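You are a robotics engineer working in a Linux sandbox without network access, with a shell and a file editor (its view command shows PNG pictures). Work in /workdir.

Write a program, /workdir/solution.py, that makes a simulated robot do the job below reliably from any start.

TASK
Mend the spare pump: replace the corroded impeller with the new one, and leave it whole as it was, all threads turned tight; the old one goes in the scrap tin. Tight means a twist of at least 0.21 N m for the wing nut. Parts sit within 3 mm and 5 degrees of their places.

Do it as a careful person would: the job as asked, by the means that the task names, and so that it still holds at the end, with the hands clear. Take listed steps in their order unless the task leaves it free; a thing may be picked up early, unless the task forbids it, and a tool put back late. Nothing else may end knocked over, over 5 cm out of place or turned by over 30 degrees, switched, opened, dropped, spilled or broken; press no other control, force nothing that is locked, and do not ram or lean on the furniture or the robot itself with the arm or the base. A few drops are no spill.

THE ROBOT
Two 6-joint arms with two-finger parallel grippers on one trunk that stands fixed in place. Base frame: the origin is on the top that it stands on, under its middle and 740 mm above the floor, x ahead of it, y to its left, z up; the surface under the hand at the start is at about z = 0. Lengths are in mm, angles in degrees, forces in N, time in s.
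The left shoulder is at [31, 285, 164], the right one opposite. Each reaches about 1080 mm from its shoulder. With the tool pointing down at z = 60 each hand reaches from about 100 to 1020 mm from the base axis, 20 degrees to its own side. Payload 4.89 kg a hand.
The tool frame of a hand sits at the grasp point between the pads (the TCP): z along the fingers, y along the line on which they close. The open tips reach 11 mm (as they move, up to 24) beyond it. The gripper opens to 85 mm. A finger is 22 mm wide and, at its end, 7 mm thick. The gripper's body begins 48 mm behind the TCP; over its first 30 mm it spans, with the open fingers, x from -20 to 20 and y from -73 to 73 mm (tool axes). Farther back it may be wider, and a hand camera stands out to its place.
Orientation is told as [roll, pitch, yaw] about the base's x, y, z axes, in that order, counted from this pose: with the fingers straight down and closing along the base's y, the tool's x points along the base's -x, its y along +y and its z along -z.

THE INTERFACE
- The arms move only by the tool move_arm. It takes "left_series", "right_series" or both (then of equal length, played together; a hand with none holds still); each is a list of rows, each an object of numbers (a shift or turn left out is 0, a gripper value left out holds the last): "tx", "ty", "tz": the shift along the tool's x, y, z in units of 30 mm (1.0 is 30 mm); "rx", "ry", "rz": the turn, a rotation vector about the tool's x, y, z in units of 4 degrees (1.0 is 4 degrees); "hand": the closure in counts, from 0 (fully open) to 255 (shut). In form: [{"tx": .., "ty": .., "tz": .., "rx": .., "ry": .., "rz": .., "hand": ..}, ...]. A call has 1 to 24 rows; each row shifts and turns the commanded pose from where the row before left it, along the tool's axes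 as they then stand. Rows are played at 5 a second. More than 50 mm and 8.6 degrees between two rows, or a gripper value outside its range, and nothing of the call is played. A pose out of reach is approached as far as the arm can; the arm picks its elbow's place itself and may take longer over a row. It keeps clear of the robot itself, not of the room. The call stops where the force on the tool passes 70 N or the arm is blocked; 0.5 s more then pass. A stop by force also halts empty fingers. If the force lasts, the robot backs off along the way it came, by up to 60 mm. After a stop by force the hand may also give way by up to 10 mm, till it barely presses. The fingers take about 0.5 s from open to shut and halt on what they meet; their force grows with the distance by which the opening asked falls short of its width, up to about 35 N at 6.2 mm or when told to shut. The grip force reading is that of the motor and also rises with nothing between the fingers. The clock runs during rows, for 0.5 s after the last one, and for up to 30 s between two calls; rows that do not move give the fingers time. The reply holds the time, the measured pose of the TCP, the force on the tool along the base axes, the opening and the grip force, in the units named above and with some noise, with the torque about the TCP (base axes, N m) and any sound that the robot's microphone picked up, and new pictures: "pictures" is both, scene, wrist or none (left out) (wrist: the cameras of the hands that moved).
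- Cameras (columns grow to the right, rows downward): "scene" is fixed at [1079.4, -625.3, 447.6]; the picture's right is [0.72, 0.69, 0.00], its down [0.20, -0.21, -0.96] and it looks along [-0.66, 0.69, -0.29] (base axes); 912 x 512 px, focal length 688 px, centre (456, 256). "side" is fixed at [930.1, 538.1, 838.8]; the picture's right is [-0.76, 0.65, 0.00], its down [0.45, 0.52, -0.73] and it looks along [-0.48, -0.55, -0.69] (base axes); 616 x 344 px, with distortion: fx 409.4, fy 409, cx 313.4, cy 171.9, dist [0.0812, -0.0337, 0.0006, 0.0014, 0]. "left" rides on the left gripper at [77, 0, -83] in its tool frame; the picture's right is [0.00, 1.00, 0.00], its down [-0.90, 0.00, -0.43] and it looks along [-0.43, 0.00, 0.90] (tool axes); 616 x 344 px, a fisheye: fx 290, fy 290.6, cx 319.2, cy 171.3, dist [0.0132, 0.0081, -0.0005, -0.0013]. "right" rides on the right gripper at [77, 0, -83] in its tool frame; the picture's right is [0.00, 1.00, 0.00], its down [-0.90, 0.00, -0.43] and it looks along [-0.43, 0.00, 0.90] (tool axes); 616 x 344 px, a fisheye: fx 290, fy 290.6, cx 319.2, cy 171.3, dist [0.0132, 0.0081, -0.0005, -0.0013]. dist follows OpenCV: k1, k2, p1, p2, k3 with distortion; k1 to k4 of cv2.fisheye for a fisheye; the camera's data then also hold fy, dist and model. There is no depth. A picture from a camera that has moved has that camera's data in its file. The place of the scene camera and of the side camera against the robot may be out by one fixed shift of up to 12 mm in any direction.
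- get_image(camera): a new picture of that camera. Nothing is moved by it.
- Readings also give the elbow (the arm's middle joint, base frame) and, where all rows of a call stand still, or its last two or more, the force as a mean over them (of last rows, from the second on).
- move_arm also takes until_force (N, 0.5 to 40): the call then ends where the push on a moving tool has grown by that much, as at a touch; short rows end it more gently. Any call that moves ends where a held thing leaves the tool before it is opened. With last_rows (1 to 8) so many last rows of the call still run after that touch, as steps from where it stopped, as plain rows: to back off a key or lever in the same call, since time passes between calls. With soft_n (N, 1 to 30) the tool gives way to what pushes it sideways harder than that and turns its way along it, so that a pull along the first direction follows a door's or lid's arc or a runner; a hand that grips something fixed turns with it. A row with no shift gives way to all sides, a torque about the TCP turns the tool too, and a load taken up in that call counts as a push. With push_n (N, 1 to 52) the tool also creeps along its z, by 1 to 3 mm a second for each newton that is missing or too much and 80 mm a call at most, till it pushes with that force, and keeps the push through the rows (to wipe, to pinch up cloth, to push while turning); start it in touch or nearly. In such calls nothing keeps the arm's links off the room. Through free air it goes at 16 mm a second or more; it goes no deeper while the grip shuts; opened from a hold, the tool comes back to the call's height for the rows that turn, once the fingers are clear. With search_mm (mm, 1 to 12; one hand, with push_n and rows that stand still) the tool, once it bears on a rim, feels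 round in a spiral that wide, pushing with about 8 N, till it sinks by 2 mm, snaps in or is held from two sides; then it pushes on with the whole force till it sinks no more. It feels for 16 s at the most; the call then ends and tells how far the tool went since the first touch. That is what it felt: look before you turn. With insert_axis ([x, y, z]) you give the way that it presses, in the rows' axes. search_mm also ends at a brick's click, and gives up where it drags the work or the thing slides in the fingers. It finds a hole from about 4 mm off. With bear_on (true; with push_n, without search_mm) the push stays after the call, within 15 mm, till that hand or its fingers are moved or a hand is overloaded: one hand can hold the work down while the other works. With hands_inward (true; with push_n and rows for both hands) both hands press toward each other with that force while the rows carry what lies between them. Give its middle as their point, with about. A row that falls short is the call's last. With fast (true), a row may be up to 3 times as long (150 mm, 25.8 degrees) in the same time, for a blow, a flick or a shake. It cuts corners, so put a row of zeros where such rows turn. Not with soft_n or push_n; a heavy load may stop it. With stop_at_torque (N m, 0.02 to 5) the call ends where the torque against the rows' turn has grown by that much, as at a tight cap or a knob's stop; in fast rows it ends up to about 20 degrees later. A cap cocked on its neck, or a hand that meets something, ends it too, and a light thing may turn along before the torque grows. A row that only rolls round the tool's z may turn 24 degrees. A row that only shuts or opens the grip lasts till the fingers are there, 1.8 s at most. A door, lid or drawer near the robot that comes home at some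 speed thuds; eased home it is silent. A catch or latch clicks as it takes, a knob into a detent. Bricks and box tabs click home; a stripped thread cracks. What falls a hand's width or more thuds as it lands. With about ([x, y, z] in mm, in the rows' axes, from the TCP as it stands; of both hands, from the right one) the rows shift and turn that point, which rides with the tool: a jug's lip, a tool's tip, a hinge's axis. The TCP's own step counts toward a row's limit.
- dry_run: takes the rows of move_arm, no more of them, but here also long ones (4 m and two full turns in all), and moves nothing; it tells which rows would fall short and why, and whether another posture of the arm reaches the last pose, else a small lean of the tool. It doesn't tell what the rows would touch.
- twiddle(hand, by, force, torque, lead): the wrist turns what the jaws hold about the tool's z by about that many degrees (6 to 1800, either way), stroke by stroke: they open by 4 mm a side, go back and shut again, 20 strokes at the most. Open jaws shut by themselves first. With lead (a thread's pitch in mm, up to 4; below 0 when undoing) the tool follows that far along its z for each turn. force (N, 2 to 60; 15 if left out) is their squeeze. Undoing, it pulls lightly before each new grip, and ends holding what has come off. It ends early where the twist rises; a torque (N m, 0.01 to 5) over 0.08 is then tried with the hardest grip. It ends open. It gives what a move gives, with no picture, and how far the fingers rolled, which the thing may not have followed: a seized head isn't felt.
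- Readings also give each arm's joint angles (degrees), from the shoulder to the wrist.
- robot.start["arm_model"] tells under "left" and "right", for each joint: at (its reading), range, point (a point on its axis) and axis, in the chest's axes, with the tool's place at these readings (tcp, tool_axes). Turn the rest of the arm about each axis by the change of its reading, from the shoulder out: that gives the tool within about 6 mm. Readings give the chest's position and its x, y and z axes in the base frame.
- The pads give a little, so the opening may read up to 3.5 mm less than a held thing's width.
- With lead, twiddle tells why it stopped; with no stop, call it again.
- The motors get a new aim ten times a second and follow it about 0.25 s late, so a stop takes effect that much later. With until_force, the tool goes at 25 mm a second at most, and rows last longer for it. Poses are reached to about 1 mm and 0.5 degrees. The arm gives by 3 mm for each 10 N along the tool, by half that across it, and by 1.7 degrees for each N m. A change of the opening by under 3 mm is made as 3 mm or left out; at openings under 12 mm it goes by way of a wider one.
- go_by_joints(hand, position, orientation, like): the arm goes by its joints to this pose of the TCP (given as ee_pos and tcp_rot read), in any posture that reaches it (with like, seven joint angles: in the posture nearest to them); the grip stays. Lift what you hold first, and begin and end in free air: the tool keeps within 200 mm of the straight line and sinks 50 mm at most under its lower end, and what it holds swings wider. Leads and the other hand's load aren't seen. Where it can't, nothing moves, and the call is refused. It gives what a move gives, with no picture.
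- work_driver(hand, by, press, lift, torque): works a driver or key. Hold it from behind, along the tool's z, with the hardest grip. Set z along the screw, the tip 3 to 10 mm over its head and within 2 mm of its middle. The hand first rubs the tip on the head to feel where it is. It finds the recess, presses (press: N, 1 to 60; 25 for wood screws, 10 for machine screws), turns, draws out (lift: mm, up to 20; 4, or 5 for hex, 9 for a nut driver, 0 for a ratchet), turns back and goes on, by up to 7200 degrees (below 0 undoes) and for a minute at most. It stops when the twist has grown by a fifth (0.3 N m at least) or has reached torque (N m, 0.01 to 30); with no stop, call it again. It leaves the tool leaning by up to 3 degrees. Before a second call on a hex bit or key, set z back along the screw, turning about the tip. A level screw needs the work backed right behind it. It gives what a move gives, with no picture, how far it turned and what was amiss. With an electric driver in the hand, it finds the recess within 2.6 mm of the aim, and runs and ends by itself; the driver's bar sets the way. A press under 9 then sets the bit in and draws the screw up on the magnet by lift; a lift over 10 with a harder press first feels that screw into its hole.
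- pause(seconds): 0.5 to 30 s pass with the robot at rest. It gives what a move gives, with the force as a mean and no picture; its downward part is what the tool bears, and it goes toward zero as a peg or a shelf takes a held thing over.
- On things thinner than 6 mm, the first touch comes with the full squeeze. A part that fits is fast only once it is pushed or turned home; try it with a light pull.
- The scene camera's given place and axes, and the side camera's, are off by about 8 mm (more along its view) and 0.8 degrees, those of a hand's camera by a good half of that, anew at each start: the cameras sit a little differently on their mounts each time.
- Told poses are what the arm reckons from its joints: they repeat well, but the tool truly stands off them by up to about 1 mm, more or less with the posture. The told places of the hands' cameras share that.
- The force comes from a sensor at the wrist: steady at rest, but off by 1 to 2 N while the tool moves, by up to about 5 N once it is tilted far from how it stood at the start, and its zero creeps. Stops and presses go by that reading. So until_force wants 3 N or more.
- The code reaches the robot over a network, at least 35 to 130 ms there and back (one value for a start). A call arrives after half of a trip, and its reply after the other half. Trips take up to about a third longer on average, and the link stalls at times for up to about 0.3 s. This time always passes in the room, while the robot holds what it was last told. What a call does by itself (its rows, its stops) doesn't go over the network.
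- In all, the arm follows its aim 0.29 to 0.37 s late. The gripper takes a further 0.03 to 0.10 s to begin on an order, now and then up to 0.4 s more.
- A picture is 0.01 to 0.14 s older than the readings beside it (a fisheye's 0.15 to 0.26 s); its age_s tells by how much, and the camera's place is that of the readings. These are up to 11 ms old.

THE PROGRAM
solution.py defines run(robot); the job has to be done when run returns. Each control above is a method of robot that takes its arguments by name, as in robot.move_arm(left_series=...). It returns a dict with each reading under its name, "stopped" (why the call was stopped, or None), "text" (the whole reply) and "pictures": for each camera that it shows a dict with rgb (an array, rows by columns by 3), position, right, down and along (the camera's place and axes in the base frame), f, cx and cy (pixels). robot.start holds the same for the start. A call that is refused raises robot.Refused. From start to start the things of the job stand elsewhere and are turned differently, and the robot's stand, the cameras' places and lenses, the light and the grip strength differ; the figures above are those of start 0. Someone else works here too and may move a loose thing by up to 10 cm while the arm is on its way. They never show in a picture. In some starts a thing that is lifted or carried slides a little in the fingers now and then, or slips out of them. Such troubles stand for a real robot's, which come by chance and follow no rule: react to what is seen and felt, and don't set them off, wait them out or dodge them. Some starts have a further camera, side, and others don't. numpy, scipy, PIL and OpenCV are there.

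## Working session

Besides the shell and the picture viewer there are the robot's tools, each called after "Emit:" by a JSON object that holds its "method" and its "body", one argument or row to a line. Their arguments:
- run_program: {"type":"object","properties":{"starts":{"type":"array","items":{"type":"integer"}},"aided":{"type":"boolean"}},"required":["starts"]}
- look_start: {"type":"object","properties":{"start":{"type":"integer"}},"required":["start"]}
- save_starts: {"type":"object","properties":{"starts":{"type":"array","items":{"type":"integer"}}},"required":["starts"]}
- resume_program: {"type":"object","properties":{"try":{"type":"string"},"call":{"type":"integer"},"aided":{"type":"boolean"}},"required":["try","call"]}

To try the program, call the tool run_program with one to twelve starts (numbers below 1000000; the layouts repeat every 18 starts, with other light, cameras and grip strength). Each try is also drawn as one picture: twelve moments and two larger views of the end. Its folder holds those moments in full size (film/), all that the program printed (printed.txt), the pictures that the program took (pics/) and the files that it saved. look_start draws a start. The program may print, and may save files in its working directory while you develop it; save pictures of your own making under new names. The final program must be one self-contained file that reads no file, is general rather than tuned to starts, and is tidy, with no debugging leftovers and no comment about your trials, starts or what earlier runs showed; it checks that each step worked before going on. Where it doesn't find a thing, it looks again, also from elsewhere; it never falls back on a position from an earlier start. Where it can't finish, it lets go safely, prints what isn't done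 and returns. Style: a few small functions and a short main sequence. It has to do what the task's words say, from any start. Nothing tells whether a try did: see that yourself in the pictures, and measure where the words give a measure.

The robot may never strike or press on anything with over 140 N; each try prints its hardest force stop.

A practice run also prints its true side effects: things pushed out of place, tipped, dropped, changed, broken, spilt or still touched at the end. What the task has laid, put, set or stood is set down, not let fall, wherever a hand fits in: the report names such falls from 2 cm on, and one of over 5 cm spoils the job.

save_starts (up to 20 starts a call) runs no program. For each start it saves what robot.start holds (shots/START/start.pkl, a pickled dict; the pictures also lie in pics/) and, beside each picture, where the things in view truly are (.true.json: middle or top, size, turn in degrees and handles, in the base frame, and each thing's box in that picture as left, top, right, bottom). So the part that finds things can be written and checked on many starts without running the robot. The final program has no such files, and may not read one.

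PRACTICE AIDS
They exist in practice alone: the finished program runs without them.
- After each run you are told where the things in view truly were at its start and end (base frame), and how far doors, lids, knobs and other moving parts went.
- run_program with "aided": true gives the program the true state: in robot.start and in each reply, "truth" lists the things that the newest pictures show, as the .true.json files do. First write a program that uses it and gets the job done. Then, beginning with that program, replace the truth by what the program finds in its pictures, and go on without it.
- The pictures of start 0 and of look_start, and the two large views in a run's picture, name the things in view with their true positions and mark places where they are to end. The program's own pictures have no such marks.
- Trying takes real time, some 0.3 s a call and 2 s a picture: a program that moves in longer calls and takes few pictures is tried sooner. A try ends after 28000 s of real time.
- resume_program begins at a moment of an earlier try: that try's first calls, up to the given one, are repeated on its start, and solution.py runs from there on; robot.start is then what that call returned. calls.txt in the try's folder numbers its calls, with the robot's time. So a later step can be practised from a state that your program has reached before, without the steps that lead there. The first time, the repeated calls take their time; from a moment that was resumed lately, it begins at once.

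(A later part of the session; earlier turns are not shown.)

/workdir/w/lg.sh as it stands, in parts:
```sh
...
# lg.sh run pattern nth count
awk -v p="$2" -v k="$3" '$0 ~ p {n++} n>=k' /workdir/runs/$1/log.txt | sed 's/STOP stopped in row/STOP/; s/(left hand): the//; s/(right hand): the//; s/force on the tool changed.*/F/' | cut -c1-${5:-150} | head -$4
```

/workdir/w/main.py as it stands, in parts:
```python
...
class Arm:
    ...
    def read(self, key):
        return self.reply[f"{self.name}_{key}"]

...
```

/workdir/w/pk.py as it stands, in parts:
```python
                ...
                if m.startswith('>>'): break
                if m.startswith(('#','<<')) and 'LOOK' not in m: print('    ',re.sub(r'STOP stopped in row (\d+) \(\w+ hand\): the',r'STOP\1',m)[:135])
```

View /workdir/runs/033_start2012/film.png

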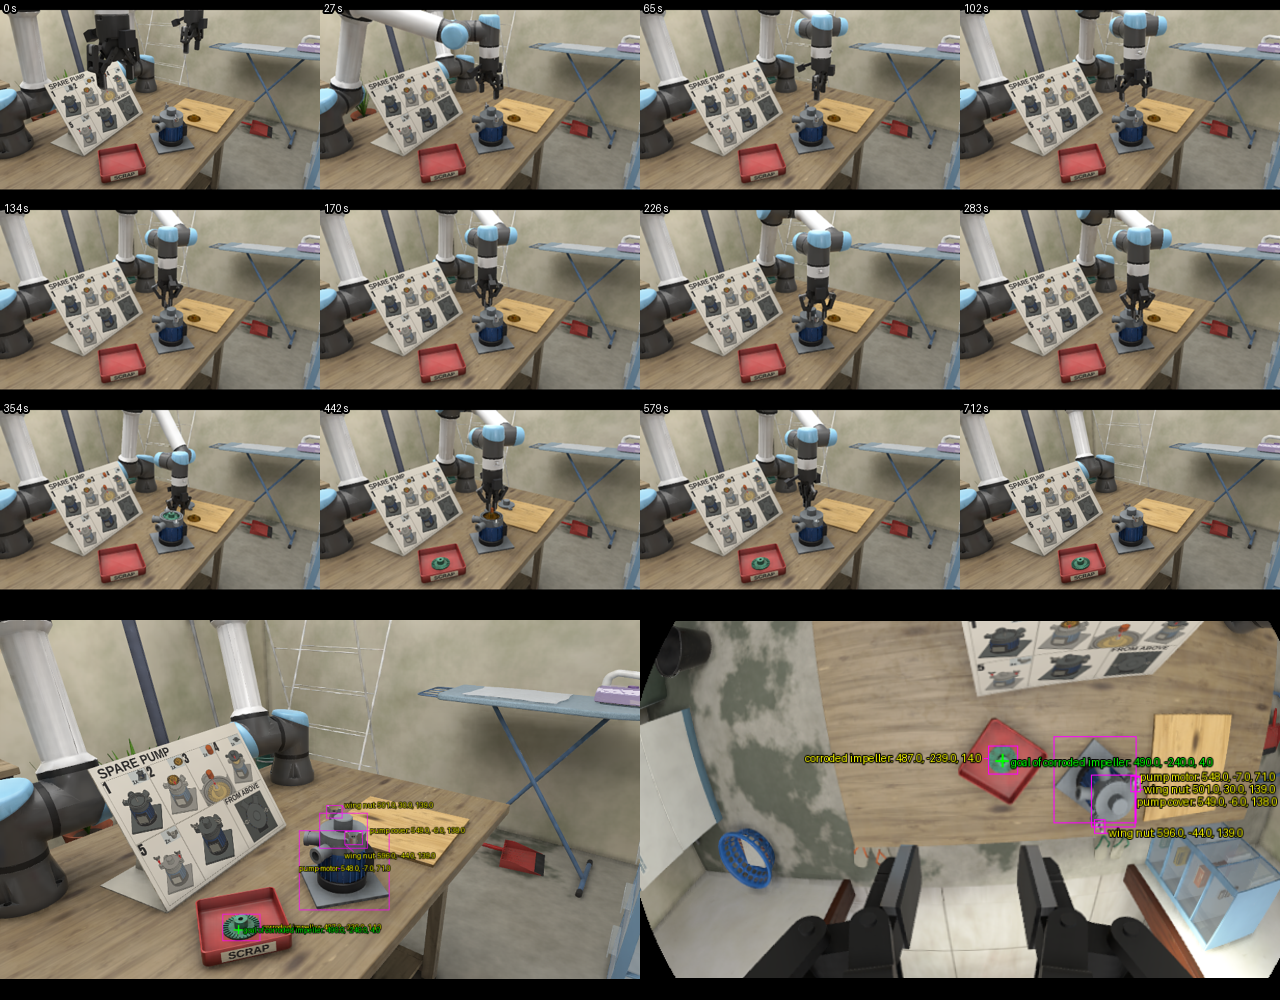

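Emit:
{"method": "run_program", "body": {
  "starts": [2017,2018,2019,2020,2021,2022,2023,2024]
}}

```text
start 2017: the program ran to its end; ended at 724 s after 381 calls; force stops 0; side effects: none; picture: runs/034_start2017/film.png
truly, at the start (base frame, mm): pump motor middle [412.0, 15.0, 71.0], turned 123.0 degrees; new impeller middle [554.0, 224.0, 19.0], turned -8.0 degrees; pump cover middle [413.0, 15.0, 138.0], turned 123.0 degrees; wing nut middle [380.0, 65.0, 139.0], turned 123.0 degrees; wing nut middle [445.0, -35.0, 139.0], turned 123.0 degrees; spare scrap top [497.0, -213.0, 4.0], turned 101.0 degrees; scrap tin middle [497.0, -213.0, 16.0], turned 101.0 degrees; spare pump leaflet middle [181.0, 115.0, 133.0], turned 92.0 degrees; pump board middle [503.0, 343.0, 5.0], turned 90.0 degrees
truly, at the end (base frame, mm): pump motor middle [412.0, 15.0, 71.0], turned 123.0 degrees; new impeller middle [412.0, 15.0, 122.0], turned -33.0 degrees; pump cover middle [412.0, 15.0, 138.0], turned 123.0 degrees; wing nut middle [379.0, 65.0, 139.0], turned 19.0 degrees; wing nut middle [445.0, -35.0, 139.0], turned 14.0 degrees; corroded impeller middle [499.0, -214.0, 14.0], turned 98.0 degrees; spare scrap top [497.0, -213.0, 4.0], turned 101.0 degrees
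A wing nut is tight at 0.48 N m.
A wing nut is tight at 0.55 N m.
The pump is mended.

start 2018: the program ran to its end; ended at 762 s after 385 calls; force stops 0; side effects: none; picture: runs/034_start2018/film.png
truly, at the start (base frame, mm): pump motor middle [546.0, 64.0, 71.0], turned 117.0 degrees; new impeller middle [552.0, 355.0, 19.0], turned 87.0 degrees; pump cover middle [546.0, 65.0, 138.0], turned 117.0 degrees; wing nut middle [519.0, 118.0, 139.0], turned 117.0 degrees; wing nut middle [574.0, 11.0, 139.0], turned 117.0 degrees; spare scrap top [544.0, -163.0, 4.0], turned 93.0 degrees; scrap tin middle [544.0, -163.0, 16.0], turned 93.0 degrees
truly, at the end (base frame, mm): pump motor middle [545.0, 65.0, 71.0], turned 117.0 degrees; new impeller middle [546.0, 65.0, 122.0], turned 58.0 degrees; pump cover middle [546.0, 65.0, 138.0], turned 118.0 degrees; wing nut middle [518.0, 118.0, 139.0], turned 60.0 degrees; wing nut middle [573.0, 12.0, 139.0], turned 30.0 degrees; corroded impeller middle [544.0, -163.0, 14.0], turned 94.0 degrees; spare scrap top [544.0, -163.0, 4.0], turned 93.0 degrees
A wing nut is tight at 0.57 N m.
A wing nut is tight at 0.50 N m.
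The pump is mended.

start 2019: the program ran to its end; ended at 953 s after 495 calls; force stops 0; side effects: none; picture: runs/034_start2019/film.png
truly, at the start (base frame, mm): pump motor middle [483.0, -62.0, 71.0], turned 45.0 degrees; new impeller middle [449.0, 285.0, 19.0], turned 149.0 degrees; pump cover middle [483.0, -62.0, 138.0], turned 45.0 degrees; wing nut middle [526.0, -20.0, 139.0], turned 45.0 degrees; wing nut middle [441.0, -104.0, 139.0], turned 45.0 degrees; spare scrap top [558.0, -276.0, 4.0], turned 75.0 degrees; scrap tin middle [558.0, -276.0, 16.0], turned 75.0 degrees; pump board middle [554.0, 270.0, 5.0], turned 90.0 degrees
truly, at the end (base frame, mm): pump motor middle [483.0, -62.0, 71.0], turned 45.0 degrees; new impeller middle [483.0, -62.0, 122.0], turned 95.0 degrees; pump cover middle [483.0, -62.0, 138.0], turned 45.0 degrees; wing nut middle [526.0, -20.0, 139.0], turned -157.0 degrees; wing nut middle [441.0, -104.0, 139.0], turned -169.0 degrees; corroded impeller middle [558.0, -275.0, 14.0], turned 23.0 degrees; spare scrap top [558.0, -276.0, 4.0], turned 75.0 degrees
Again: the shaft retainer won't snap on.
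Again: the cover slipped out.
A wing nut is tight at 0.50 N m.
A wing nut is tight at 0.52 N m.
The pump is mended.

start 2020: the program ran to its end; ended at 732 s after 375 calls; force stops 0; side effects: none; picture: runs/034_start2020/film.png
truly, at the start (base frame, mm): pump motor middle [511.0, -32.0, 71.0], turned 57.0 degrees; new impeller middle [509.0, 189.0, 19.0], turned 40.0 degrees; pump cover middle [511.0, -32.0, 138.0], turned 57.0 degrees; wing nut middle [544.0, 19.0, 139.0], turned 57.0 degrees; wing nut middle [478.0, -82.0, 139.0], turned 57.0 degrees; spare scrap top [564.0, -277.0, 4.0], turned 108.0 degrees; scrap tin middle [564.0, -277.0, 16.0], turned 108.0 degrees; pump board middle [522.0, 269.0, 5.0], turned 83.0 degrees
truly, at the end (base frame, mm): pump motor middle [510.0, -31.0, 71.0], turned 57.0 degrees; new impeller middle [510.0, -32.0, 122.0], turned 15.0 degrees; pump cover middle [510.0, -31.0, 138.0], turned 57.0 degrees; wing nut middle [543.0, 19.0, 139.0], turned -159.0 degrees; wing nut middle [478.0, -82.0, 139.0], turned -171.0 degrees; corroded impeller middle [562.0, -276.0, 14.0], turned 25.0 degrees; spare scrap top [564.0, -277.0, 4.0], turned 108.0 degrees
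A wing nut is tight at 0.57 N m.
A wing nut is tight at 0.52 N m.
The pump is mended.

start 2021: the program ran to its end; ended at 897 s after 455 calls; force stops 0; side effects: none; picture: runs/034_start2021/film.png
truly, at the start (base frame, mm): pump motor middle [415.0, 23.0, 71.0], turned 79.0 degrees; new impeller middle [411.0, 276.0, 19.0], turned 137.0 degrees; pump cover middle [415.0, 23.0, 138.0], turned 79.0 degrees; wing nut middle [427.0, 82.0, 139.0], turned 79.0 degrees; wing nut middle [403.0, -36.0, 139.0], turned 79.0 degrees; spare scrap top [484.0, -213.0, 4.0], turned 83.0 degrees; pump board middle [464.0, 320.0, 5.0], turned 94.0 degrees; scrap tin middle [484.0, -213.0, 16.0], turned 83.0 degrees
truly, at the end (base frame, mm): pump motor middle [414.0, 24.0, 71.0], turned 79.0 degrees; new impeller middle [414.0, 24.0, 122.0], turned 76.0 degrees; pump cover middle [414.0, 24.0, 138.0], turned 79.0 degrees; wing nut middle [426.0, 83.0, 139.0], turned 25.0 degrees; wing nut middle [403.0, -35.0, 139.0], turned 12.0 degrees; corroded impeller middle [481.0, -211.0, 14.0], turned 55.0 degrees; spare scrap top [484.0, -213.0, 4.0], turned 83.0 degrees
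Again: the cover slid in the fingers.
Again: the cover slid in the fingers.
A wing nut is tight at 0.46 N m.
A wing nut is tight at 0.51 N m.
The pump is mended.

start 2022: the program ran to its end; ended at 876 s after 423 calls; force stops 0; side effects: none; picture: runs/034_start2022/film.png
truly, at the start (base frame, mm): pump motor middle [558.0, -17.0, 71.0], turned 109.0 degrees; new impeller middle [554.0, 229.0, 19.0], turned -75.0 degrees; pump cover middle [558.0, -17.0, 138.0], turned 109.0 degrees; wing nut middle [539.0, 40.0, 139.0], turned 109.0 degrees; wing nut middle [577.0, -74.0, 139.0], turned 109.0 degrees; spare scrap top [483.0, -210.0, 4.0], turned 86.0 degrees; pump board middle [532.0, 319.0, 5.0], turned 96.0 degrees; scrap tin middle [483.0, -210.0, 16.0], turned 86.0 degrees
truly, at the end (base frame, mm): pump motor middle [557.0, -17.0, 71.0], turned 109.0 degrees; new impeller middle [558.0, -17.0, 122.0], turned -96.0 degrees; pump cover middle [557.0, -16.0, 138.0], turned 109.0 degrees; wing nut middle [538.0, 40.0, 139.0], turned 28.0 degrees; wing nut middle [576.0, -73.0, 139.0], turned -154.0 degrees; corroded impeller middle [481.0, -212.0, 14.0], turned 96.0 degrees; spare scrap top [483.0, -210.0, 4.0], turned 86.0 degrees
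A wing nut is tight at 0.47 N m.
Again: the wing nut slipped out.
A wing nut is tight at 0.47 N m.
The pump is mended.

start 2023: the program ran to its end; ended at 743 s after 374 calls; force stops 0; side effects: none; picture: runs/034_start2023/film.png
truly, at the start (base frame, mm): pump motor middle [481.0, -18.0, 71.0], turned 81.0 degrees; new impeller middle [406.0, 312.0, 19.0], turned -159.0 degrees; pump cover middle [481.0, -18.0, 138.0], turned 81.0 degrees; wing nut middle [490.0, 41.0, 139.0], turned 81.0 degrees; wing nut middle [471.0, -78.0, 139.0], turned 81.0 degrees; spare scrap top [459.0, -238.0, 4.0], turned 76.0 degrees; pump board middle [524.0, 278.0, 5.0], turned 83.0 degrees; scrap tin middle [459.0, -238.0, 16.0], turned 76.0 degrees
truly, at the end (base frame, mm): pump motor middle [480.0, -18.0, 71.0], turned 81.0 degrees; new impeller middle [480.0, -18.0, 122.0], turned 167.0 degrees; pump cover middle [480.0, -18.0, 138.0], turned 81.0 degrees; wing nut middle [489.0, 41.0, 139.0], turned 24.0 degrees; wing nut middle [470.0, -77.0, 139.0], turned -158.0 degrees; corroded impeller middle [457.0, -239.0, 14.0], turned 56.0 degrees; spare scrap top [459.0, -238.0, 4.0], turned 76.0 degrees
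A wing nut is tight at 0.47 N m.
A wing nut is tight at 0.46 N m.
The pump is mended.

start 2024: the program ran to its end; ended at 750 s after 375 calls; force stops 0; side effects: none; picture: runs/034_start2024/film.png
truly, at the start (base frame, mm): pump motor middle [503.0, -26.0, 71.0], turned 70.0 degrees; new impeller middle [573.0, 179.0, 19.0], turned -64.0 degrees; pump cover middle [503.0, -26.0, 138.0], turned 70.0 degrees; wing nut middle [524.0, 30.0, 139.0], turned 70.0 degrees; wing nut middle [482.0, -82.0, 139.0], turned 70.0 degrees; spare scrap top [564.0, -235.0, 4.0], turned 95.0 degrees; spare pump leaflet middle [214.0, -81.0, 133.0], turned 79.0 degrees; scrap tin middle [564.0, -235.0, 16.0], turned 95.0 degrees
truly, at the end (base frame, mm): pump motor middle [502.0, -25.0, 71.0], turned 69.0 degrees; new impeller middle [502.0, -25.0, 122.0], turned -102.0 degrees; pump cover middle [503.0, -26.0, 138.0], turned 69.0 degrees; wing nut middle [523.0, 31.0, 139.0], turned -151.0 degrees; wing nut middle [481.0, -82.0, 139.0], turned -167.0 degrees; corroded impeller middle [562.0, -236.0, 14.0], turned 48.0 degrees; spare scrap top [564.0, -235.0, 4.0], turned 95.0 degrees
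A wing nut is tight at 0.50 N m.
A wing nut is tight at 0.51 N m.
The pump is mended.
```

```bash
cd /workdir; grep -l "won't snap" runs/*/printed.txt; grep -c "" /dev/null; for r in 032_start1; do awk '/>> move left shaft retainer/ {n++} n>=2' runs/$r/log.txt | sed 's/STOP stopped in row/STOP/; s/(left hand): the//; s/force on the tool changed.*/F/' | cut -c1-190 | head -130; done
```

```text
runs/018_start1/printed.txt
runs/023_start122/printed.txt
runs/032_start1/printed.txt
runs/034_start2019/printed.txt
0
>> move left shaft retainer
#339 716s l 14 p 398.3 349.8 79.0 r 0.1 0.2 10.7 F 0.2 1.6 -0.5 T 0.01 w 85.1 
#341 LOOK 63 398.5 349.8 79.2 cover 484 313 25 y-156 t0 | retainer 383 347 17 y122 t0 | nut 384 287 20 y-60 t0
   match RETAINER [63] q 1.02 [384.2 347.1 9.0 y105.3 t0.0] 0.3s
>> pick left shaft retainer
#342 720s l 4 p 384.5 346.7 69.3 r 0.1 -0.1 15.4 F -0.1 1.0 -0.2 T 0.0 w 35.2 
#344 LOOK 64 384.5 346.8 69.4 cover 484 313 25 y-156 t0 | retainer 383 347 17 y122 t0 | nut 384 287 20 y-60 t0
   match RETAINER [64] q 1.06 [383.7 347.0 9.0 y105.1 t0.0] 0.1s
#345 722s l 1 p 384.0 346.5 61.1 r 0.1 -0.1 15.4 F -0.2 1.3 -0.2 T 0.0 w 35.2 
#346 724s l 5 p 384.1 346.3 37.0 r 0.1 -0.1 15.4 F -0.4 0.9 -0.4 T -0.03 w 35.2 
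#347 725s l 1 p 384.1 346.3 37.1 r 0.1 -0.1 15.4 F -0.1 1.2 -0.2 T -0.01 w 16.8 
#348 726s l 3 p 384.2 346.4 49.5 r 0.1 -0.1 15.4 F 0.2 1.2 -0.9 T -0.01 w 16.8 
#349 727s l 2 p 384.0 346.6 73.0 r 0.1 -0.1 15.4 F -0.2 1.6 -1.3 T -0.02 w 16.8 
   held [-0.2 -0.0 -28.1 y89.7 t0.1]
>> press_on left shaft retainer
#350 731s l 14 p 413.9 14.3 193.6 r 0.0 0.0 -36.7 F 0.1 1.4 -0.6 T -0.01 w 16.8 
#352 LOOK 65 414.0 14.6 193.5 motor 412 15 71 y123 t0 | impeller 412 15 122 y-50 t0 | retainer 414 15 173 y70 t0
>> has_slid left shaft retainer
   match RETAINER [65] q 0.56 [414.1 14.6 165.4 y53.2 t0.1] 0.0s
   match PUMP_OPEN [65] q 1.12 [412.9 14.9 0.0 y123.0 t0.0] 0.1s
#353 733s l 1 p 413.6 14.9 176.7 r 0.1 0.0 -36.7 F -0.3 1.4 -1.1 T -0.01 w 16.8 
#354 735s l 8 p 414.2 14.6 168.3 r 0.1 0.0 -36.7 F -0.2 1.3 -0.2 T -0.01 w 16.8 STOP 6  F
#355 736s l 2 p 413.7 14.9 177.8 r 0.1 0.0 -36.7 F -0.3 1.3 -1.3 T -0.02 w 16.8 
#356 737s l 1 p 414.9 15.4 177.5 r 0.1 0.0 -36.7 F -0.3 1.6 -1.3 T -0.01 w 16.8 
#357 739s l 8 p 414.8 14.9 169.0 r 0.1 0.0 -36.7 F -0.2 1.0 0.1 T 0.0 w 16.8 STOP 6  F
#358 740s l 2 p 414.5 15.4 177.4 r 0.1 0.0 -36.7 F -0.1 1.5 -1.1 T -0.02 w 16.8 
#359 741s l 1 p 414.0 16.3 177.4 r 0.1 0.0 -36.7 F 0.1 1.2 -0.9 T -0.02 w 16.8 
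#360 743s l 8 p 414.1 15.4 168.4 r 0.0 0.0 -36.7 F -0.2 0.7 0.0 T 0.0 w 16.8 STOP 6  F
#361 744s l 2 p 413.8 16.2 177.2 r 0.1 0.0 -36.7 F -0.1 1.0 -1.5 T -0.03 w 16.8 
#362 745s l 1 p 412.7 15.9 177.2 r 0.1 0.0 -36.7 F 0.1 0.9 -1.3 T -0.02 w 16.8 
#363 747s l 8 p 412.4 15.2 166.9 r 0.1 0.0 -36.7 F 0.4 1.2 -0.8 T -0.02 w 16.8 STOP 7  F
#364 748s l 2 p 412.4 15.3 176.9 r 0.1 0.0 -36.7 F 0.0 1.2 -1.0 T -0.03 w 16.8 
#365 749s l 1 p 412.7 14.2 176.7 r 0.1 0.0 -36.7 F -0.2 1.2 -1.3 T -0.02 w 16.8 
#366 751s l 8 p 412.9 14.0 168.0 r 0.1 0.0 -36.7 F -0.2 1.3 -0.2 T -0.02 w 16.8 STOP 6  F
#367 752s l 2 p 412.1 13.7 177.7 r 0.1 0.0 -36.7 F 0.2 1.2 -1.1 T -0.01 w 16.8 
#368 753s l 1 p 413.3 13.1 177.5 r 0.1 0.0 -36.7 F 0.0 1.1 -1.0 T -0.01 w 16.8 
#369 755s l 8 p 413.4 13.3 168.9 r 0.1 0.0 -36.7 F 0.4 1.2 -0.3 T -0.01 w 16.8 STOP 6  F
#370 756s l 2 p 413.3 13.3 177.3 r 0.1 0.0 -36.7 F -0.2 1.3 -1.0 T -0.02 w 16.8 
#371 757s l 1 p 414.2 13.9 177.3 r 0.1 0.0 -36.7 F 0.1 1.1 -1.0 T -0.02 w 16.8 
#372 758s l 8 p 414.6 13.7 169.2 r 0.1 0.0 -36.7 F -0.1 1.8 0.1 T -0.01 w 16.8 STOP 6  F
#373 759s l 1 p 414.2 13.8 176.8 r 0.1 0.0 -36.7 F 0.0 1.5 -1.4 T -0.04 w 16.8 
#374 760s l 1 p 415.3 16.8 176.8 r 0.0 0.0 -36.7 F -0.2 1.3 -1.5 T -0.02 w 16.8 
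#375 762s l 8 p 415.4 16.1 169.5 r 0.0 0.0 -36.7 F -0.1 0.5 -0.6 T 0.0 w 16.8 STOP 5  F
#376 763s l 1 p 414.9 16.2 177.1 r 0.1 0.0 -36.7 F 0.2 1.0 -1.3 T -0.01 w 16.8 
#377 764s l 1 p 412.8 17.1 177.5 r 0.1 0.0 -36.7 F 0.4 1.1 -0.7 T -0.02 w 16.8 
#378 766s l 8 p 413.1 16.7 169.2 r 0.1 0.0 -36.7 F 0.6 0.5 -0.3 T -0.01 w 16.8 STOP 6  F
#379 766s l 1 p 412.8 16.9 177.2 r 0.1 0.0 -36.7 F 0.4 1.2 -1.1 T -0.02 w 16.8 
#380 767s l 1 p 411.4 14.9 176.8 r 0.1 0.0 -36.7 F 0.1 1.2 -1.2 T -0.01 w 16.8 
#381 769s l 8 p 412.1 14.7 168.4 r 0.1 0.0 -36.7 F 0.7 1.3 -0.5 T -0.01 w 16.8 STOP 6  F
#382 770s l 2 p 410.9 15.7 177.7 r 0.1 0.0 -36.7 F 0.1 0.9 -1.3 T -0.02 w 16.8 
#383 771s l 1 p 412.2 12.8 177.6 r 0.1 0.0 -36.7 F 0.1 1.6 -1.0 T -0.01 w 16.8 
#384 773s l 8 p 412.8 12.7 169.5 r 0.1 0.0 -36.7 F 0.4 1.6 -0.3 T -0.02 w 16.8 STOP 6  F
#385 774s l 1 p 412.1 13.1 177.3 r 0.1 0.0 -36.7 F 0.1 0.9 -1.0 T -0.02 w 16.8 
#386 775s l 1 p 413.9 12.3 177.0 r 0.1 0.0 -36.7 F 0.0 1.1 -0.6 T -0.01 w 16.8 
#387 777s l 8 p 414.5 12.4 169.7 r 0.1 0.0 -36.7 F -0.1 1.3 -0.1 T -0.01 w 16.8 STOP 5  F
#388 778s l 1 p 414.2 12.6 177.2 r 0.1 0.0 -36.7 F -0.1 1.0 -0.8 T -0.03 w 16.8 
#389 778s l 1 p 416.0 14.3 176.9 r 0.0 0.0 -36.7 F -0.2 1.0 -0.9 T -0.01 w 16.8 
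#390 780s l 8 p 415.7 14.3 169.5 r 0.1 0.0 -36.7 F -0.2 1.5 -0.4 T -0.02 w 16.8 STOP 5  F
#391 781s l 1 p 415.5 14.2 176.9 r 0.1 0.0 -36.7 F -0.1 1.1 -1.1 T -0.02 w 16.8 
>> lay left shaft retainer
>> lower left
#392 785s l 14 p 384.3 347.8 75.4 r 0.1 0.0 -36.7 F 0.0 1.3 -0.7 T -0.01 w 16.8 
#393 788s l 13 p 383.9 347.3 37.5 r 0.1 0.0 -36.7 F 0.2 1.4 0.3 T -0.01 w 16.8 STOP 12  F
#394 789s l 1 p 383.9 347.3 37.4 r 0.1 0.0 -36.7 F 0.0 1.3 -0.5 T 0.0 w 36.3 
#395 790s l 1 p 384.3 347.4 69.6 r 0.1 0.0 -36.7 F -0.2 1.1 -1.3 T -0.02 w 36.3 
#397 LOOK 66 384.3 347.4 69.6 cover 484 313 25 y-156 t0 | retainer 384 347 17 y71 t0 | nut 384 287 20 y-60 t0
   match RETAINER [66] q 0.98 [384.0 347.4 9.0 y35.5 t0.0] 0.1s
<< press_on Mishap: the shaft retainer won't snap on
>> hunt left shaft retainer
#398 797s l 24 p 416.5 325.8 129.6 r 0.1 -0.2 137.9 F -0.2 1.9 -1.1 T 0.0 w 36.3 
#399 798s l 3 p 416.9 325.2 129.6 r 0.1 -0.2 145.9 F -0.3 1.4 -0.7 T -0.02 w 85.1 
#401 LOOK 67 416.9 325.2 129.5 motor 412 15 71 y123 t0 | impeller 412 15 122 y-50 t0 | cover 484 313 25 y-156 t0 | retainer 384 347 17 y71 t0 | nut 384 231 20 y-58 t0 | nut 384 287 20 y-60 t
#402 803s l 15 p 362.0 314.1 129.8 r -0.2 0.1 56.0 F 0.2 1.7 -0.8 T -0.01 w 85.1 
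#404 LOOK 68 362.1 314.1 129.8 motor 412 15 71 y123 t0 | impeller 412 15 122 y-50 t0 | cover 484 313 25 y-156 t0 | retainer 384 347 17 y71 t0 | nut 384 231 20 y-58 t0 | nut 384 287 20 y-60 t
#405 808s l 15 p 350.9 370.0 129.7 r -0.1 0.2 -34.3 F 0.1 0.9 -0.7 T -0.02 w 85.1 
#407 LOOK 69 350.9 370.0 129.7 motor 412 15 71 y123 t0 | impeller 412 15 122 y-50 t0 | cover 484 313 25 y-156 t0 | retainer 384 347 17 y71 t0 | nut 384 231 20 y-58 t0 | nut 384 287 20 y-60 t
#408 813s l 15 p 406.7 380.9 129.9 r -0.1 0.0 -123.9 F -0.3 1.3 -0.9 T -0.01 w 85.1 
#410 LOOK 70 406.7 380.9 130.0 motor 412 15 71 y123 t0 | impeller 412 15 122 y-50 t0 | cover 484 313 25 y-156 t0 | retainer 384 347 17 y71 t0 | nut 384 231 20 y-58 t0 | nut 384 287 20 y-60 t
   tumbled 384 348 24 -> [383.7 347.5 8.8 y-24.0 t1.4] q 1.28 e 12.5 4s
   hunted [383.8 347.3 9.0 y-24.9 t0.0]
>> pick left shaft retainer
#411 825s l 23 p 384.8 347.4 69.3 r 0.1 -0.1 20.0 F -0.3 0.9 -0.6 T -0.02 w 35.2 
#413 LOOK 71 384.5 347.4 69.6 cover 484 313 25 y-156 t0 | retainer 384 347 17 y71 t0 | nut 384 287 20 y-60 t0
   match RETAINER [71] q 1.02 [383.9 347.5 9.0 y-25.4 t0.0] 0.0s
#414 827s l 1 p 384.0 347.5 60.7 r 0.0 -0.2 20.0 F 0.0 1.0 -0.2 T 0.0 w 35.2 
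#415 829s l 5 p 384.1 347.4 36.5 r 0.1 -0.2 20.0 F 0.4 1.4 -0.5 T -0.01 w 35.2 
#416 830s l 1 p 384.1 347.4 36.6 r 0.1 -0.2 20.0 F 0.4 1.4 -0.3 T 0.0 w 16.8 
#417 832s l 3 p 384.4 347.7 48.9 r 0.1 -0.2 20.0 F 0.2 1.7 -1.2 T -0.03 w 16.8 
#418 833s l 2 p 384.2 347.4 73.1 r 0.0 0.0 20.0 F -0.1 1.1 -0.9 T -0.02 w 16.8 
   held [-0.2 -0.0 -27.6 y-45.4 t0.2]
>> press_on left shaft retainer
#419 836s l 14 p 413.5 15.1 192.8 r 0.3 -0.1 -36.5 F -0.1 1.3 -1.3 T 0.01 w 16.8 
#421 LOOK 72 413.5 15.1 192.8 motor 412 15 71 y123 t0 | impeller 412 15 122 y-50 t0 | retainer 413 15 173 y15 t0
>> has_slid left shaft retainer
   match RETAINER [72] q 0.60 [413.4 15.3 165.2 y-81.8 t0.2] 0.1s
   match PUMP_OPEN [72] q 1.13 [413.0 15.1 0.0 y122.9 t0.0] 0.1s
#422 839s l 1 p 413.4 14.9 177.1 r 0.1 -0.5 -36.5 F -0.2 1.5 -0.8 T -0.02 w 16.8 
#423 841s l 8 p 413.2 15.0 161.4 r 0.1 -0.5 -36.4 F -0.3 1.7 -0.5 T 0.0 w 16.8 STOP 8  F
#424 842s l 1 p 413.2 15.0 161.3 r 0.1 -0.5 -36.4 F -0.5 1.9 1.7 T 0.01 w 16.8 
#425 843s l 1 p 413.2 14.9 161.3 r 0.1 -0.5 -36.4 F -1.0 2.2 4.2 T 0.01 w 16.8 
#426 844s l 1 p 413.2 14.8 161.2 r 0.1 -0.5 -36.5 F -1.5 2.8 6.5 T 0.01 w 16.8 
#427 845s l 1 p 413.3 14.7 161.1 r 0.1 -0.6 -36.4 F -2.7 3.6 11.2 T 0.0 w 16.8 
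#428 846s l 1 p 413.3 14.7 161.1 r 0.1 -0.6 -36.5 F -3.2 4.3 13.5 T 0.0 w 16.8 
#429 846s l 1 p 412.9 15.1 159.9 r 0.0 -0.6 -36.5 F -3.3 2.7 14.0 T -0.02 w 16.8  heard: snap
#430 848s l 1 p 412.8 15.1 159.9 r -0.1 -0.5 -36.5 F -0.7 2.5 2.3 T -0.02 w 16.8 
>> confirm left shaft retainer
#431 849s l 1 p 412.8 15.1 159.8 r 0.1 -0.1 -36.5 F 0.1 1.5 -0.8 T 0.0 w 34.7 
#432 850s l 1 p 413.6 15.1 191.8 r 0.1 -0.2 -36.5 F 0.1 1.7 -0.8 T -0.02 w 34.7 
#434 LOOK 73 413.5 15.2 191.4 motor 412 15 71 y123 t0 | impeller 412 15 122 y-50 t0 | retainer 412 15 140 y16 t0
   match RETAINER [73] q 0.88 [413.1 15.0 132.0 y-51.9 t0.0] 0.2s
>> move left cover
#435 855s l 13 p 499.4 313.1 95.3 r 0.0 -0.1 3.4 F -0.2 1.4 -0.5 T 0.0 w 85.1 
#437 LOOK 74 499.5 313.1 95.6 cover 484 313 25 y-156 t0
   match COVER [74] q 1.12 [484.3 312.9 9.0 y24.1 t0.0] 0.3s
>> pick left cover
#438 860s l 12 p 485.0 312.6 76.4 r -0.2 0.0 -66.0 F 0.3 1.4 -0.3 T -0.01 w 60.5 
#440 LOOK 75 485.0 312.6 76.5 cover 484 313 25 y-156 t0 | nut 384 287 20 y-60 t0
   match COVER [75] q 1.14 [484.3 312.7 9.0 y24.0 t0.0] 0.1s
#441 863s l 1 p 483.9 313.0 68.9 r -0.2 0.0 -66.0 F -0.1 1.1 -0.5 T -0.01 w 60.5 
#442 864s l 5 p 484.3 312.8 44.6 r -0.2 0.0 -66.0 F -0.4 1.3 -0.4 T 0.0 w 60.5 
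#443 866s l 1 p 484.3 312.8 44.8 r 0.0 0.0 -66.0 F -1.4 1.4 0.2 T 0.01 w 38.0 
#444 867s l 3 p 484.0 312.7 56.9 r -0.1 0.0 -66.0 F -0.2 1.4 -3.8 T -0.03 w 38.0 
#445 869s l 2 p 484.0 312.7 80.5 r -0.1 0.0 -66.0 F 0.0 1.7 -3.8 T -0.02 w 38.0 
   held [0.1 0.0 -35.8 y90.0 t0.0]
>> seat left cover
!! STAGED cover
#446 872s l 11 p 445.9 152.6 206.4 r 0.2 -0.1 -12.6 F -0.2 2.1 -1.0 T -0.02 w 0.0 STOP STAGED: the held thing left the tool heard: thud
<< seat Mishap: the cover slipped out
>> hunt left cover
#447 878s l 22 p 485.5 187.4 129.0 r 0.2 0.1 125.9 F 0.0 1.6 -0.8 T 0.0 w 85.1 
```

```bash
cd /workdir && cmp solution.py w/main.py && echo same && wc -l solution.py && python -c "import ast;ast.parse(open('solution.py').read());print('ok')" && grep -n -i -E "open\(|pickle|truth|imwrite|\.save|start [0-9]|trial|debug" solution.py; sed -n 1,60p solution.py; tail -80 solution.py
```

```text
same
1186 solution.py
ok
"""Replaces the impeller of the spare pump.

Things are found by laying edge models of them over the pictures of the hand cameras.
Lengths are in mm and angles in degrees. A pose is a 4 x 4 matrix in the base frame. A thing's
frame lies in the middle of its foot; a hand's lies at the TCP, z up the wrist, camera towards -x.
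"""
from dataclasses import dataclass
from functools import cache
from itertools import product

import cv2
import numpy as np
from numpy.linalg import inv, norm
from scipy.ndimage import maximum_filter, uniform_filter
from scipy.optimize import least_squares
from scipy.spatial import ConvexHull
from scipy.spatial.transform import Rotation

BOARD_TOP = 9.0
CHAMBER = 112.0  # the height of its floor
PUMP_TOP = 154.0
STUD = 60.0  # from the pump's axis
PITCH = 1.25
TIGHT = 0.45  # N m, twice what is asked
OFFSET = 133.3  # of a hand from its arm's plane
WRIST = 168.0  # roll either way from the arm's heading
FAIR = 0.7  # the least quality of a fit that is believed
FLAT = (5, 5, 0, 0, 0, 10)  # how a thing may differ from a guess: x, y, z, roll, pitch, yaw
FREE = (5, 5, 5, 10, 10, 10)
BITES = ((0, 7.5), (0, 3), (4, 4), (-4, 4), (8, 3), (-8, 3))  # how far the fingertips lie beside and beyond a spot


class Mishap(Exception):
    """A part is not where it should be; it has to be found and taken again."""


class GiveUp(Exception):
    """The job can't be finished."""


# Geometry

def frame(x=0.0, y=0.0, z=0.0, roll=0.0, pitch=0.0, yaw=0.0):
    pose = np.eye(4)
    pose[:3, :3] = Rotation.from_euler("xyz", [roll, pitch, yaw], degrees=True).as_matrix()
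    pose[:3, 3] = x, y, z
    return pose


def apply(pose, points):
    return np.asarray(points) @ pose[:3, :3].T + pose[:3, 3]


def unit(vector):
    return vector / norm(vector)


def wrap(angle):
    return (angle + 180) % 360 - 180

            if put is scrap and bench.in_tin(part.pose):
                return
            (unscrew if part.threaded else pick)(bench, arm, part)
            if put is scrap or not part.rough:
                return put(bench, arm, part)
            stand_up(bench, arm, part)
        except Mishap as mishap:
            print(f"Again: {mishap}.")
    raise GiveUp(f"the {part.name} keeps getting away")


def take_off(bench, arm, part, remains, put=lay):
    locate(bench, arm, bench.pump)
    bench.pump.shape, part.pose = remains, bench.pump.pose @ part.home
    move(bench, arm, part, put)


def survey(bench, left, right):
    views = find_pump(bench, (left, right))
    find_standing(bench, right, views[right] + calibrate(bench, right), bench.tin)
    right.park()
    seen = views[left] + calibrate(bench, left)
    find_standing(bench, left, seen, bench.new, BOARD_TOP)
    find_leaflet(bench, left, seen)
    find_board(bench, left, seen)
    for part in (*bench.nuts, bench.old):
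        part.pose = bench.pump.pose @ part.home


def open_pump(bench, left, _):
    for nut in bench.nuts:
        take_off(bench, left, nut, PUMP_COVERED)
    take_off(bench, left, bench.cover, PUMP_OPEN)
    take_off(bench, left, bench.retainer, PUMP_OPEN)


def scrap_old_impeller(bench, left, right):
    left.park()
    take_off(bench, right, bench.old, PUMP_OPEN, scrap)
    right.park()


def fit_new_impeller(bench, left, _):
    move(bench, left, bench.new, seat)
    move(bench, left, bench.retainer, press_on)


def close_pump(bench, left, _):
    move(bench, left, bench.cover, seat)
    bench.pump.shape = PUMP_COVERED
    for nut in bench.nuts:
        move(bench, left, nut, screw_on)


def stand_clear(bench, arm):
    """Sets down whatever is still in the hand and parks it."""
    try:
        if arm.part is bench.old:
            lower(bench, arm, bench.tin.pose[:2, 3], 4)
        elif arm.part:
            lower(bench, arm, free_place(bench, arm, arm.part), BOARD_TOP)
        if arm.part:
            arm.let_go()
        arm.park()
    except (Mishap, GiveUp, arm.robot.Refused) as trouble:
        print(f"The {arm.name} hand may not be clear: {trouble}.")


def run(robot):
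    bench, left, right = Bench(), Arm(robot, "left"), Arm(robot, "right")
    steps = [survey, open_pump, scrap_old_impeller, fit_new_impeller, close_pump]
    try:
        while steps:
            steps[0](bench, left, right)
            steps.pop(0)
        print("The pump is mended.")
    except (Mishap, GiveUp, robot.Refused) as trouble:
        print(f"Stopped: {trouble}. Not done: {', '.join(step.__name__.replace('_', ' ') for step in steps)}.")
    for arm in (right, left):
        stand_clear(bench, arm)
```

Emit:
{"method": "run_program", "body": {
  "starts": [2025,2026]
}}

```text
start 2025: the program ran to its end; ended at 774 s after 410 calls; force stops 0; side effects: none; picture: runs/035_start2025/film.png
truly, at the start (base frame, mm): pump motor middle [467.0, -22.0, 71.0], turned 129.0 degrees; new impeller middle [424.0, 207.0, 19.0], turned 12.0 degrees; pump cover middle [468.0, -22.0, 138.0], turned 129.0 degrees; wing nut middle [430.0, 25.0, 139.0], turned 129.0 degrees; wing nut middle [505.0, -69.0, 139.0], turned 129.0 degrees; spare scrap top [505.0, -282.0, 4.0], turned 108.0 degrees; scrap tin middle [505.0, -282.0, 16.0], turned 108.0 degrees; spare pump leaflet middle [227.0, 14.0, 133.0], turned 92.0 degrees; pump board middle [522.0, 258.0, 5.0], turned 88.0 degrees
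truly, at the end (base frame, mm): pump motor middle [467.0, -22.0, 71.0], turned 129.0 degrees; new impeller middle [466.0, -22.0, 122.0], turned -14.0 degrees; pump cover middle [467.0, -22.0, 138.0], turned 129.0 degrees; wing nut middle [429.0, 25.0, 139.0], turned 22.0 degrees; wing nut middle [505.0, -68.0, 139.0], turned 20.0 degrees; corroded impeller middle [506.0, -283.0, 14.0], turned 103.0 degrees; spare scrap top [505.0, -282.0, 4.0], turned 108.0 degrees
Again: the new impeller slipped out.
A wing nut is tight at 0.47 N m.
A wing nut is tight at 0.47 N m.
The pump is mended.

start 2026: the program ran to its end; ended at 737 s after 375 calls; force stops 0; side effects: none; picture: runs/035_start2026/film.png
truly, at the start (base frame, mm): pump motor middle [522.0, -44.0, 71.0], turned 115.0 degrees; new impeller middle [419.0, 296.0, 19.0], turned -118.0 degrees; pump cover middle [522.0, -44.0, 138.0], turned 115.0 degrees; wing nut middle [497.0, 11.0, 139.0], turned 115.0 degrees; wing nut middle [547.0, -98.0, 139.0], turned 115.0 degrees; spare scrap top [555.0, -245.0, 4.0], turned 87.0 degrees; pump board middle [577.0, 233.0, 5.0], turned 97.0 degrees; scrap tin middle [555.0, -245.0, 16.0], turned 87.0 degrees; spare pump leaflet middle [269.0, -10.0, 133.0], turned 94.0 degrees
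truly, at the end (base frame, mm): pump motor middle [521.0, -44.0, 71.0], turned 114.0 degrees; new impeller middle [522.0, -43.0, 122.0], turned -146.0 degrees; pump cover middle [522.0, -43.0, 138.0], turned 114.0 degrees; wing nut middle [497.0, 11.0, 139.0], turned 25.0 degrees; wing nut middle [546.0, -98.0, 139.0], turned 21.0 degrees; corroded impeller middle [556.0, -247.0, 14.0], turned 88.0 degrees; spare scrap top [555.0, -245.0, 4.0], turned 87.0 degrees
A wing nut is tight at 0.48 N m.
A wing nut is tight at 0.50 N m.
The pump is mended.
```

View /workdir/runs/035_start2025/film.png

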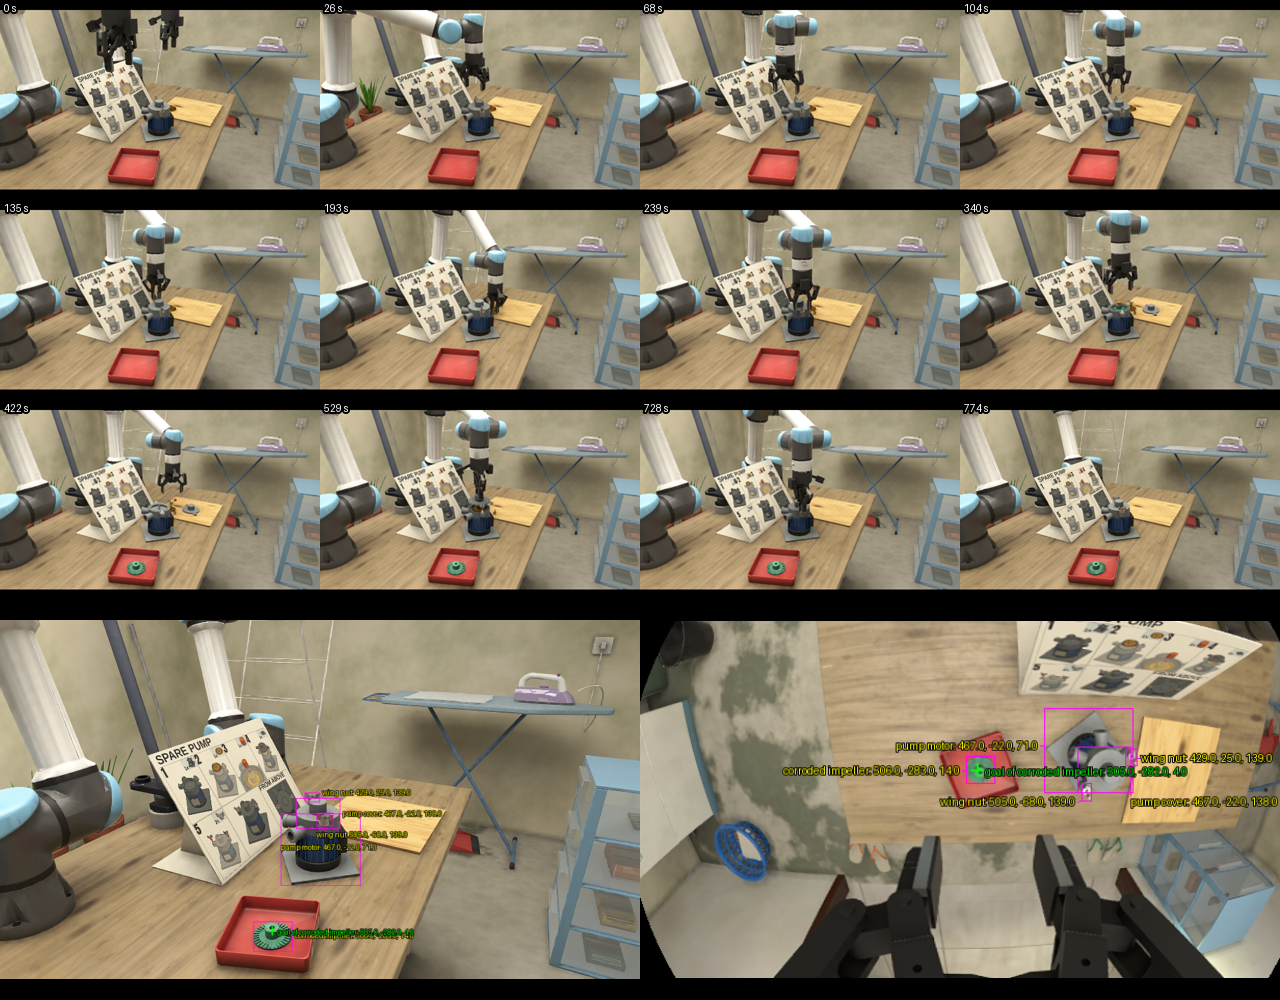

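View /workdir/runs/035_start2026/film.png

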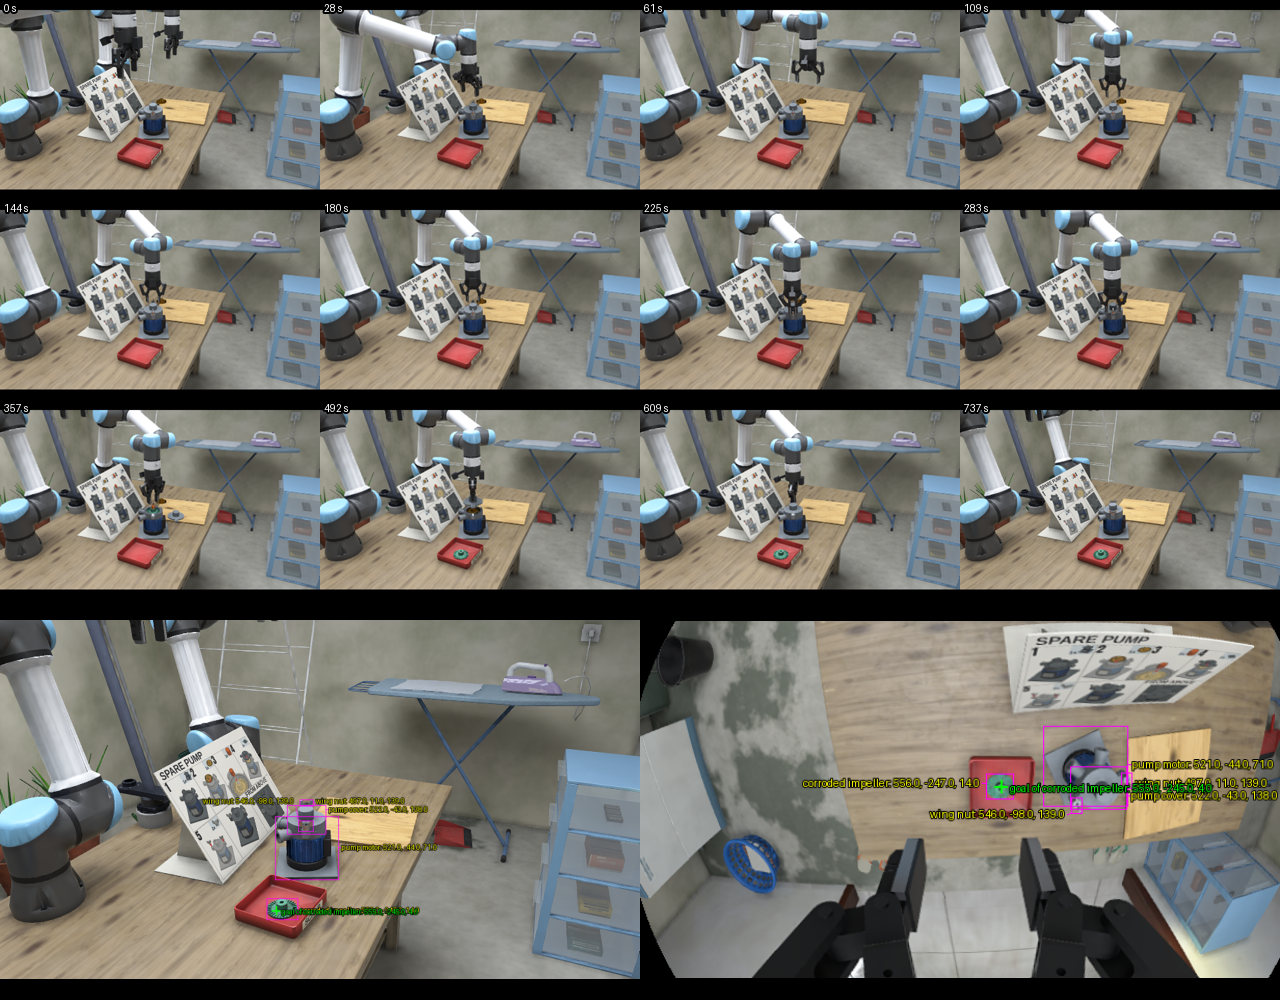

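```bash
cd /workdir && for d in runs/03[345]_start20*; do echo "$d: $(tr '\n' '|' < $d/printed.txt)"; done; ls runs/035_start2025
```

```text
runs/033_start2009: A wing nut is tight at 0.49 N m.|A wing nut is tight at 0.53 N m.|The pump is mended.|
runs/033_start2010: A wing nut is tight at 0.61 N m.|A wing nut is tight at 0.50 N m.|The pump is mended.|
runs/033_start2011: A wing nut is tight at 0.47 N m.|A wing nut is tight at 0.47 N m.|The pump is mended.|
runs/033_start2012: A wing nut is tight at 0.68 N m.|A wing nut is tight at 0.52 N m.|The pump is mended.|
runs/033_start2013: A wing nut is tight at 0.47 N m.|A wing nut is tight at 0.50 N m.|The pump is mended.|
runs/033_start2014: A wing nut is tight at 0.46 N m.|A wing nut is tight at 0.47 N m.|The pump is mended.|
runs/033_start2015: A wing nut is tight at 0.64 N m.|A wing nut is tight at 0.47 N m.|The pump is mended.|
runs/033_start2016: A wing nut is tight at 0.46 N m.|A wing nut is tight at 0.56 N m.|The pump is mended.|
runs/034_start2017: A wing nut is tight at 0.48 N m.|A wing nut is tight at 0.55 N m.|The pump is mended.|
runs/034_start2018: A wing nut is tight at 0.57 N m.|A wing nut is tight at 0.50 N m.|The pump is mended.|
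runs/034_start2019: Again: the shaft retainer won't snap on.|Again: the cover slipped out.|A wing nut is tight at 0.50 N m.|A wing nut is tight at 0.52 N m.|The pump is mended.|
runs/034_start2020: A wing nut is tight at 0.57 N m.|A wing nut is tight at 0.52 N m.|The pump is mended.|
runs/034_start2021: Again: the cover slid in the fingers.|Again: the cover slid in the fingers.|A wing nut is tight at 0.46 N m.|A wing nut is tight at 0.51 N m.|The pump is mended.|
runs/034_start2022: A wing nut is tight at 0.47 N m.|Again: the wing nut slipped out.|A wing nut is tight at 0.47 N m.|The pump is mended.|
runs/034_start2023: A wing nut is tight at 0.47 N m.|A wing nut is tight at 0.46 N m.|The pump is mended.|
runs/034_start2024: A wing nut is tight at 0.50 N m.|A wing nut is tight at 0.51 N m.|The pump is mended.|
runs/035_start2025: Again: the new impeller slipped out.|A wing nut is tight at 0.47 N m.|A wing nut is tight at 0.47 N m.|The pump is mended.|
runs/035_start2026: A wing nut is tight at 0.48 N m.|A wing nut is tight at 0.50 N m.|The pump is mended.|
calls.txt
film
film.png
pics
printed.txt
solution.py
```

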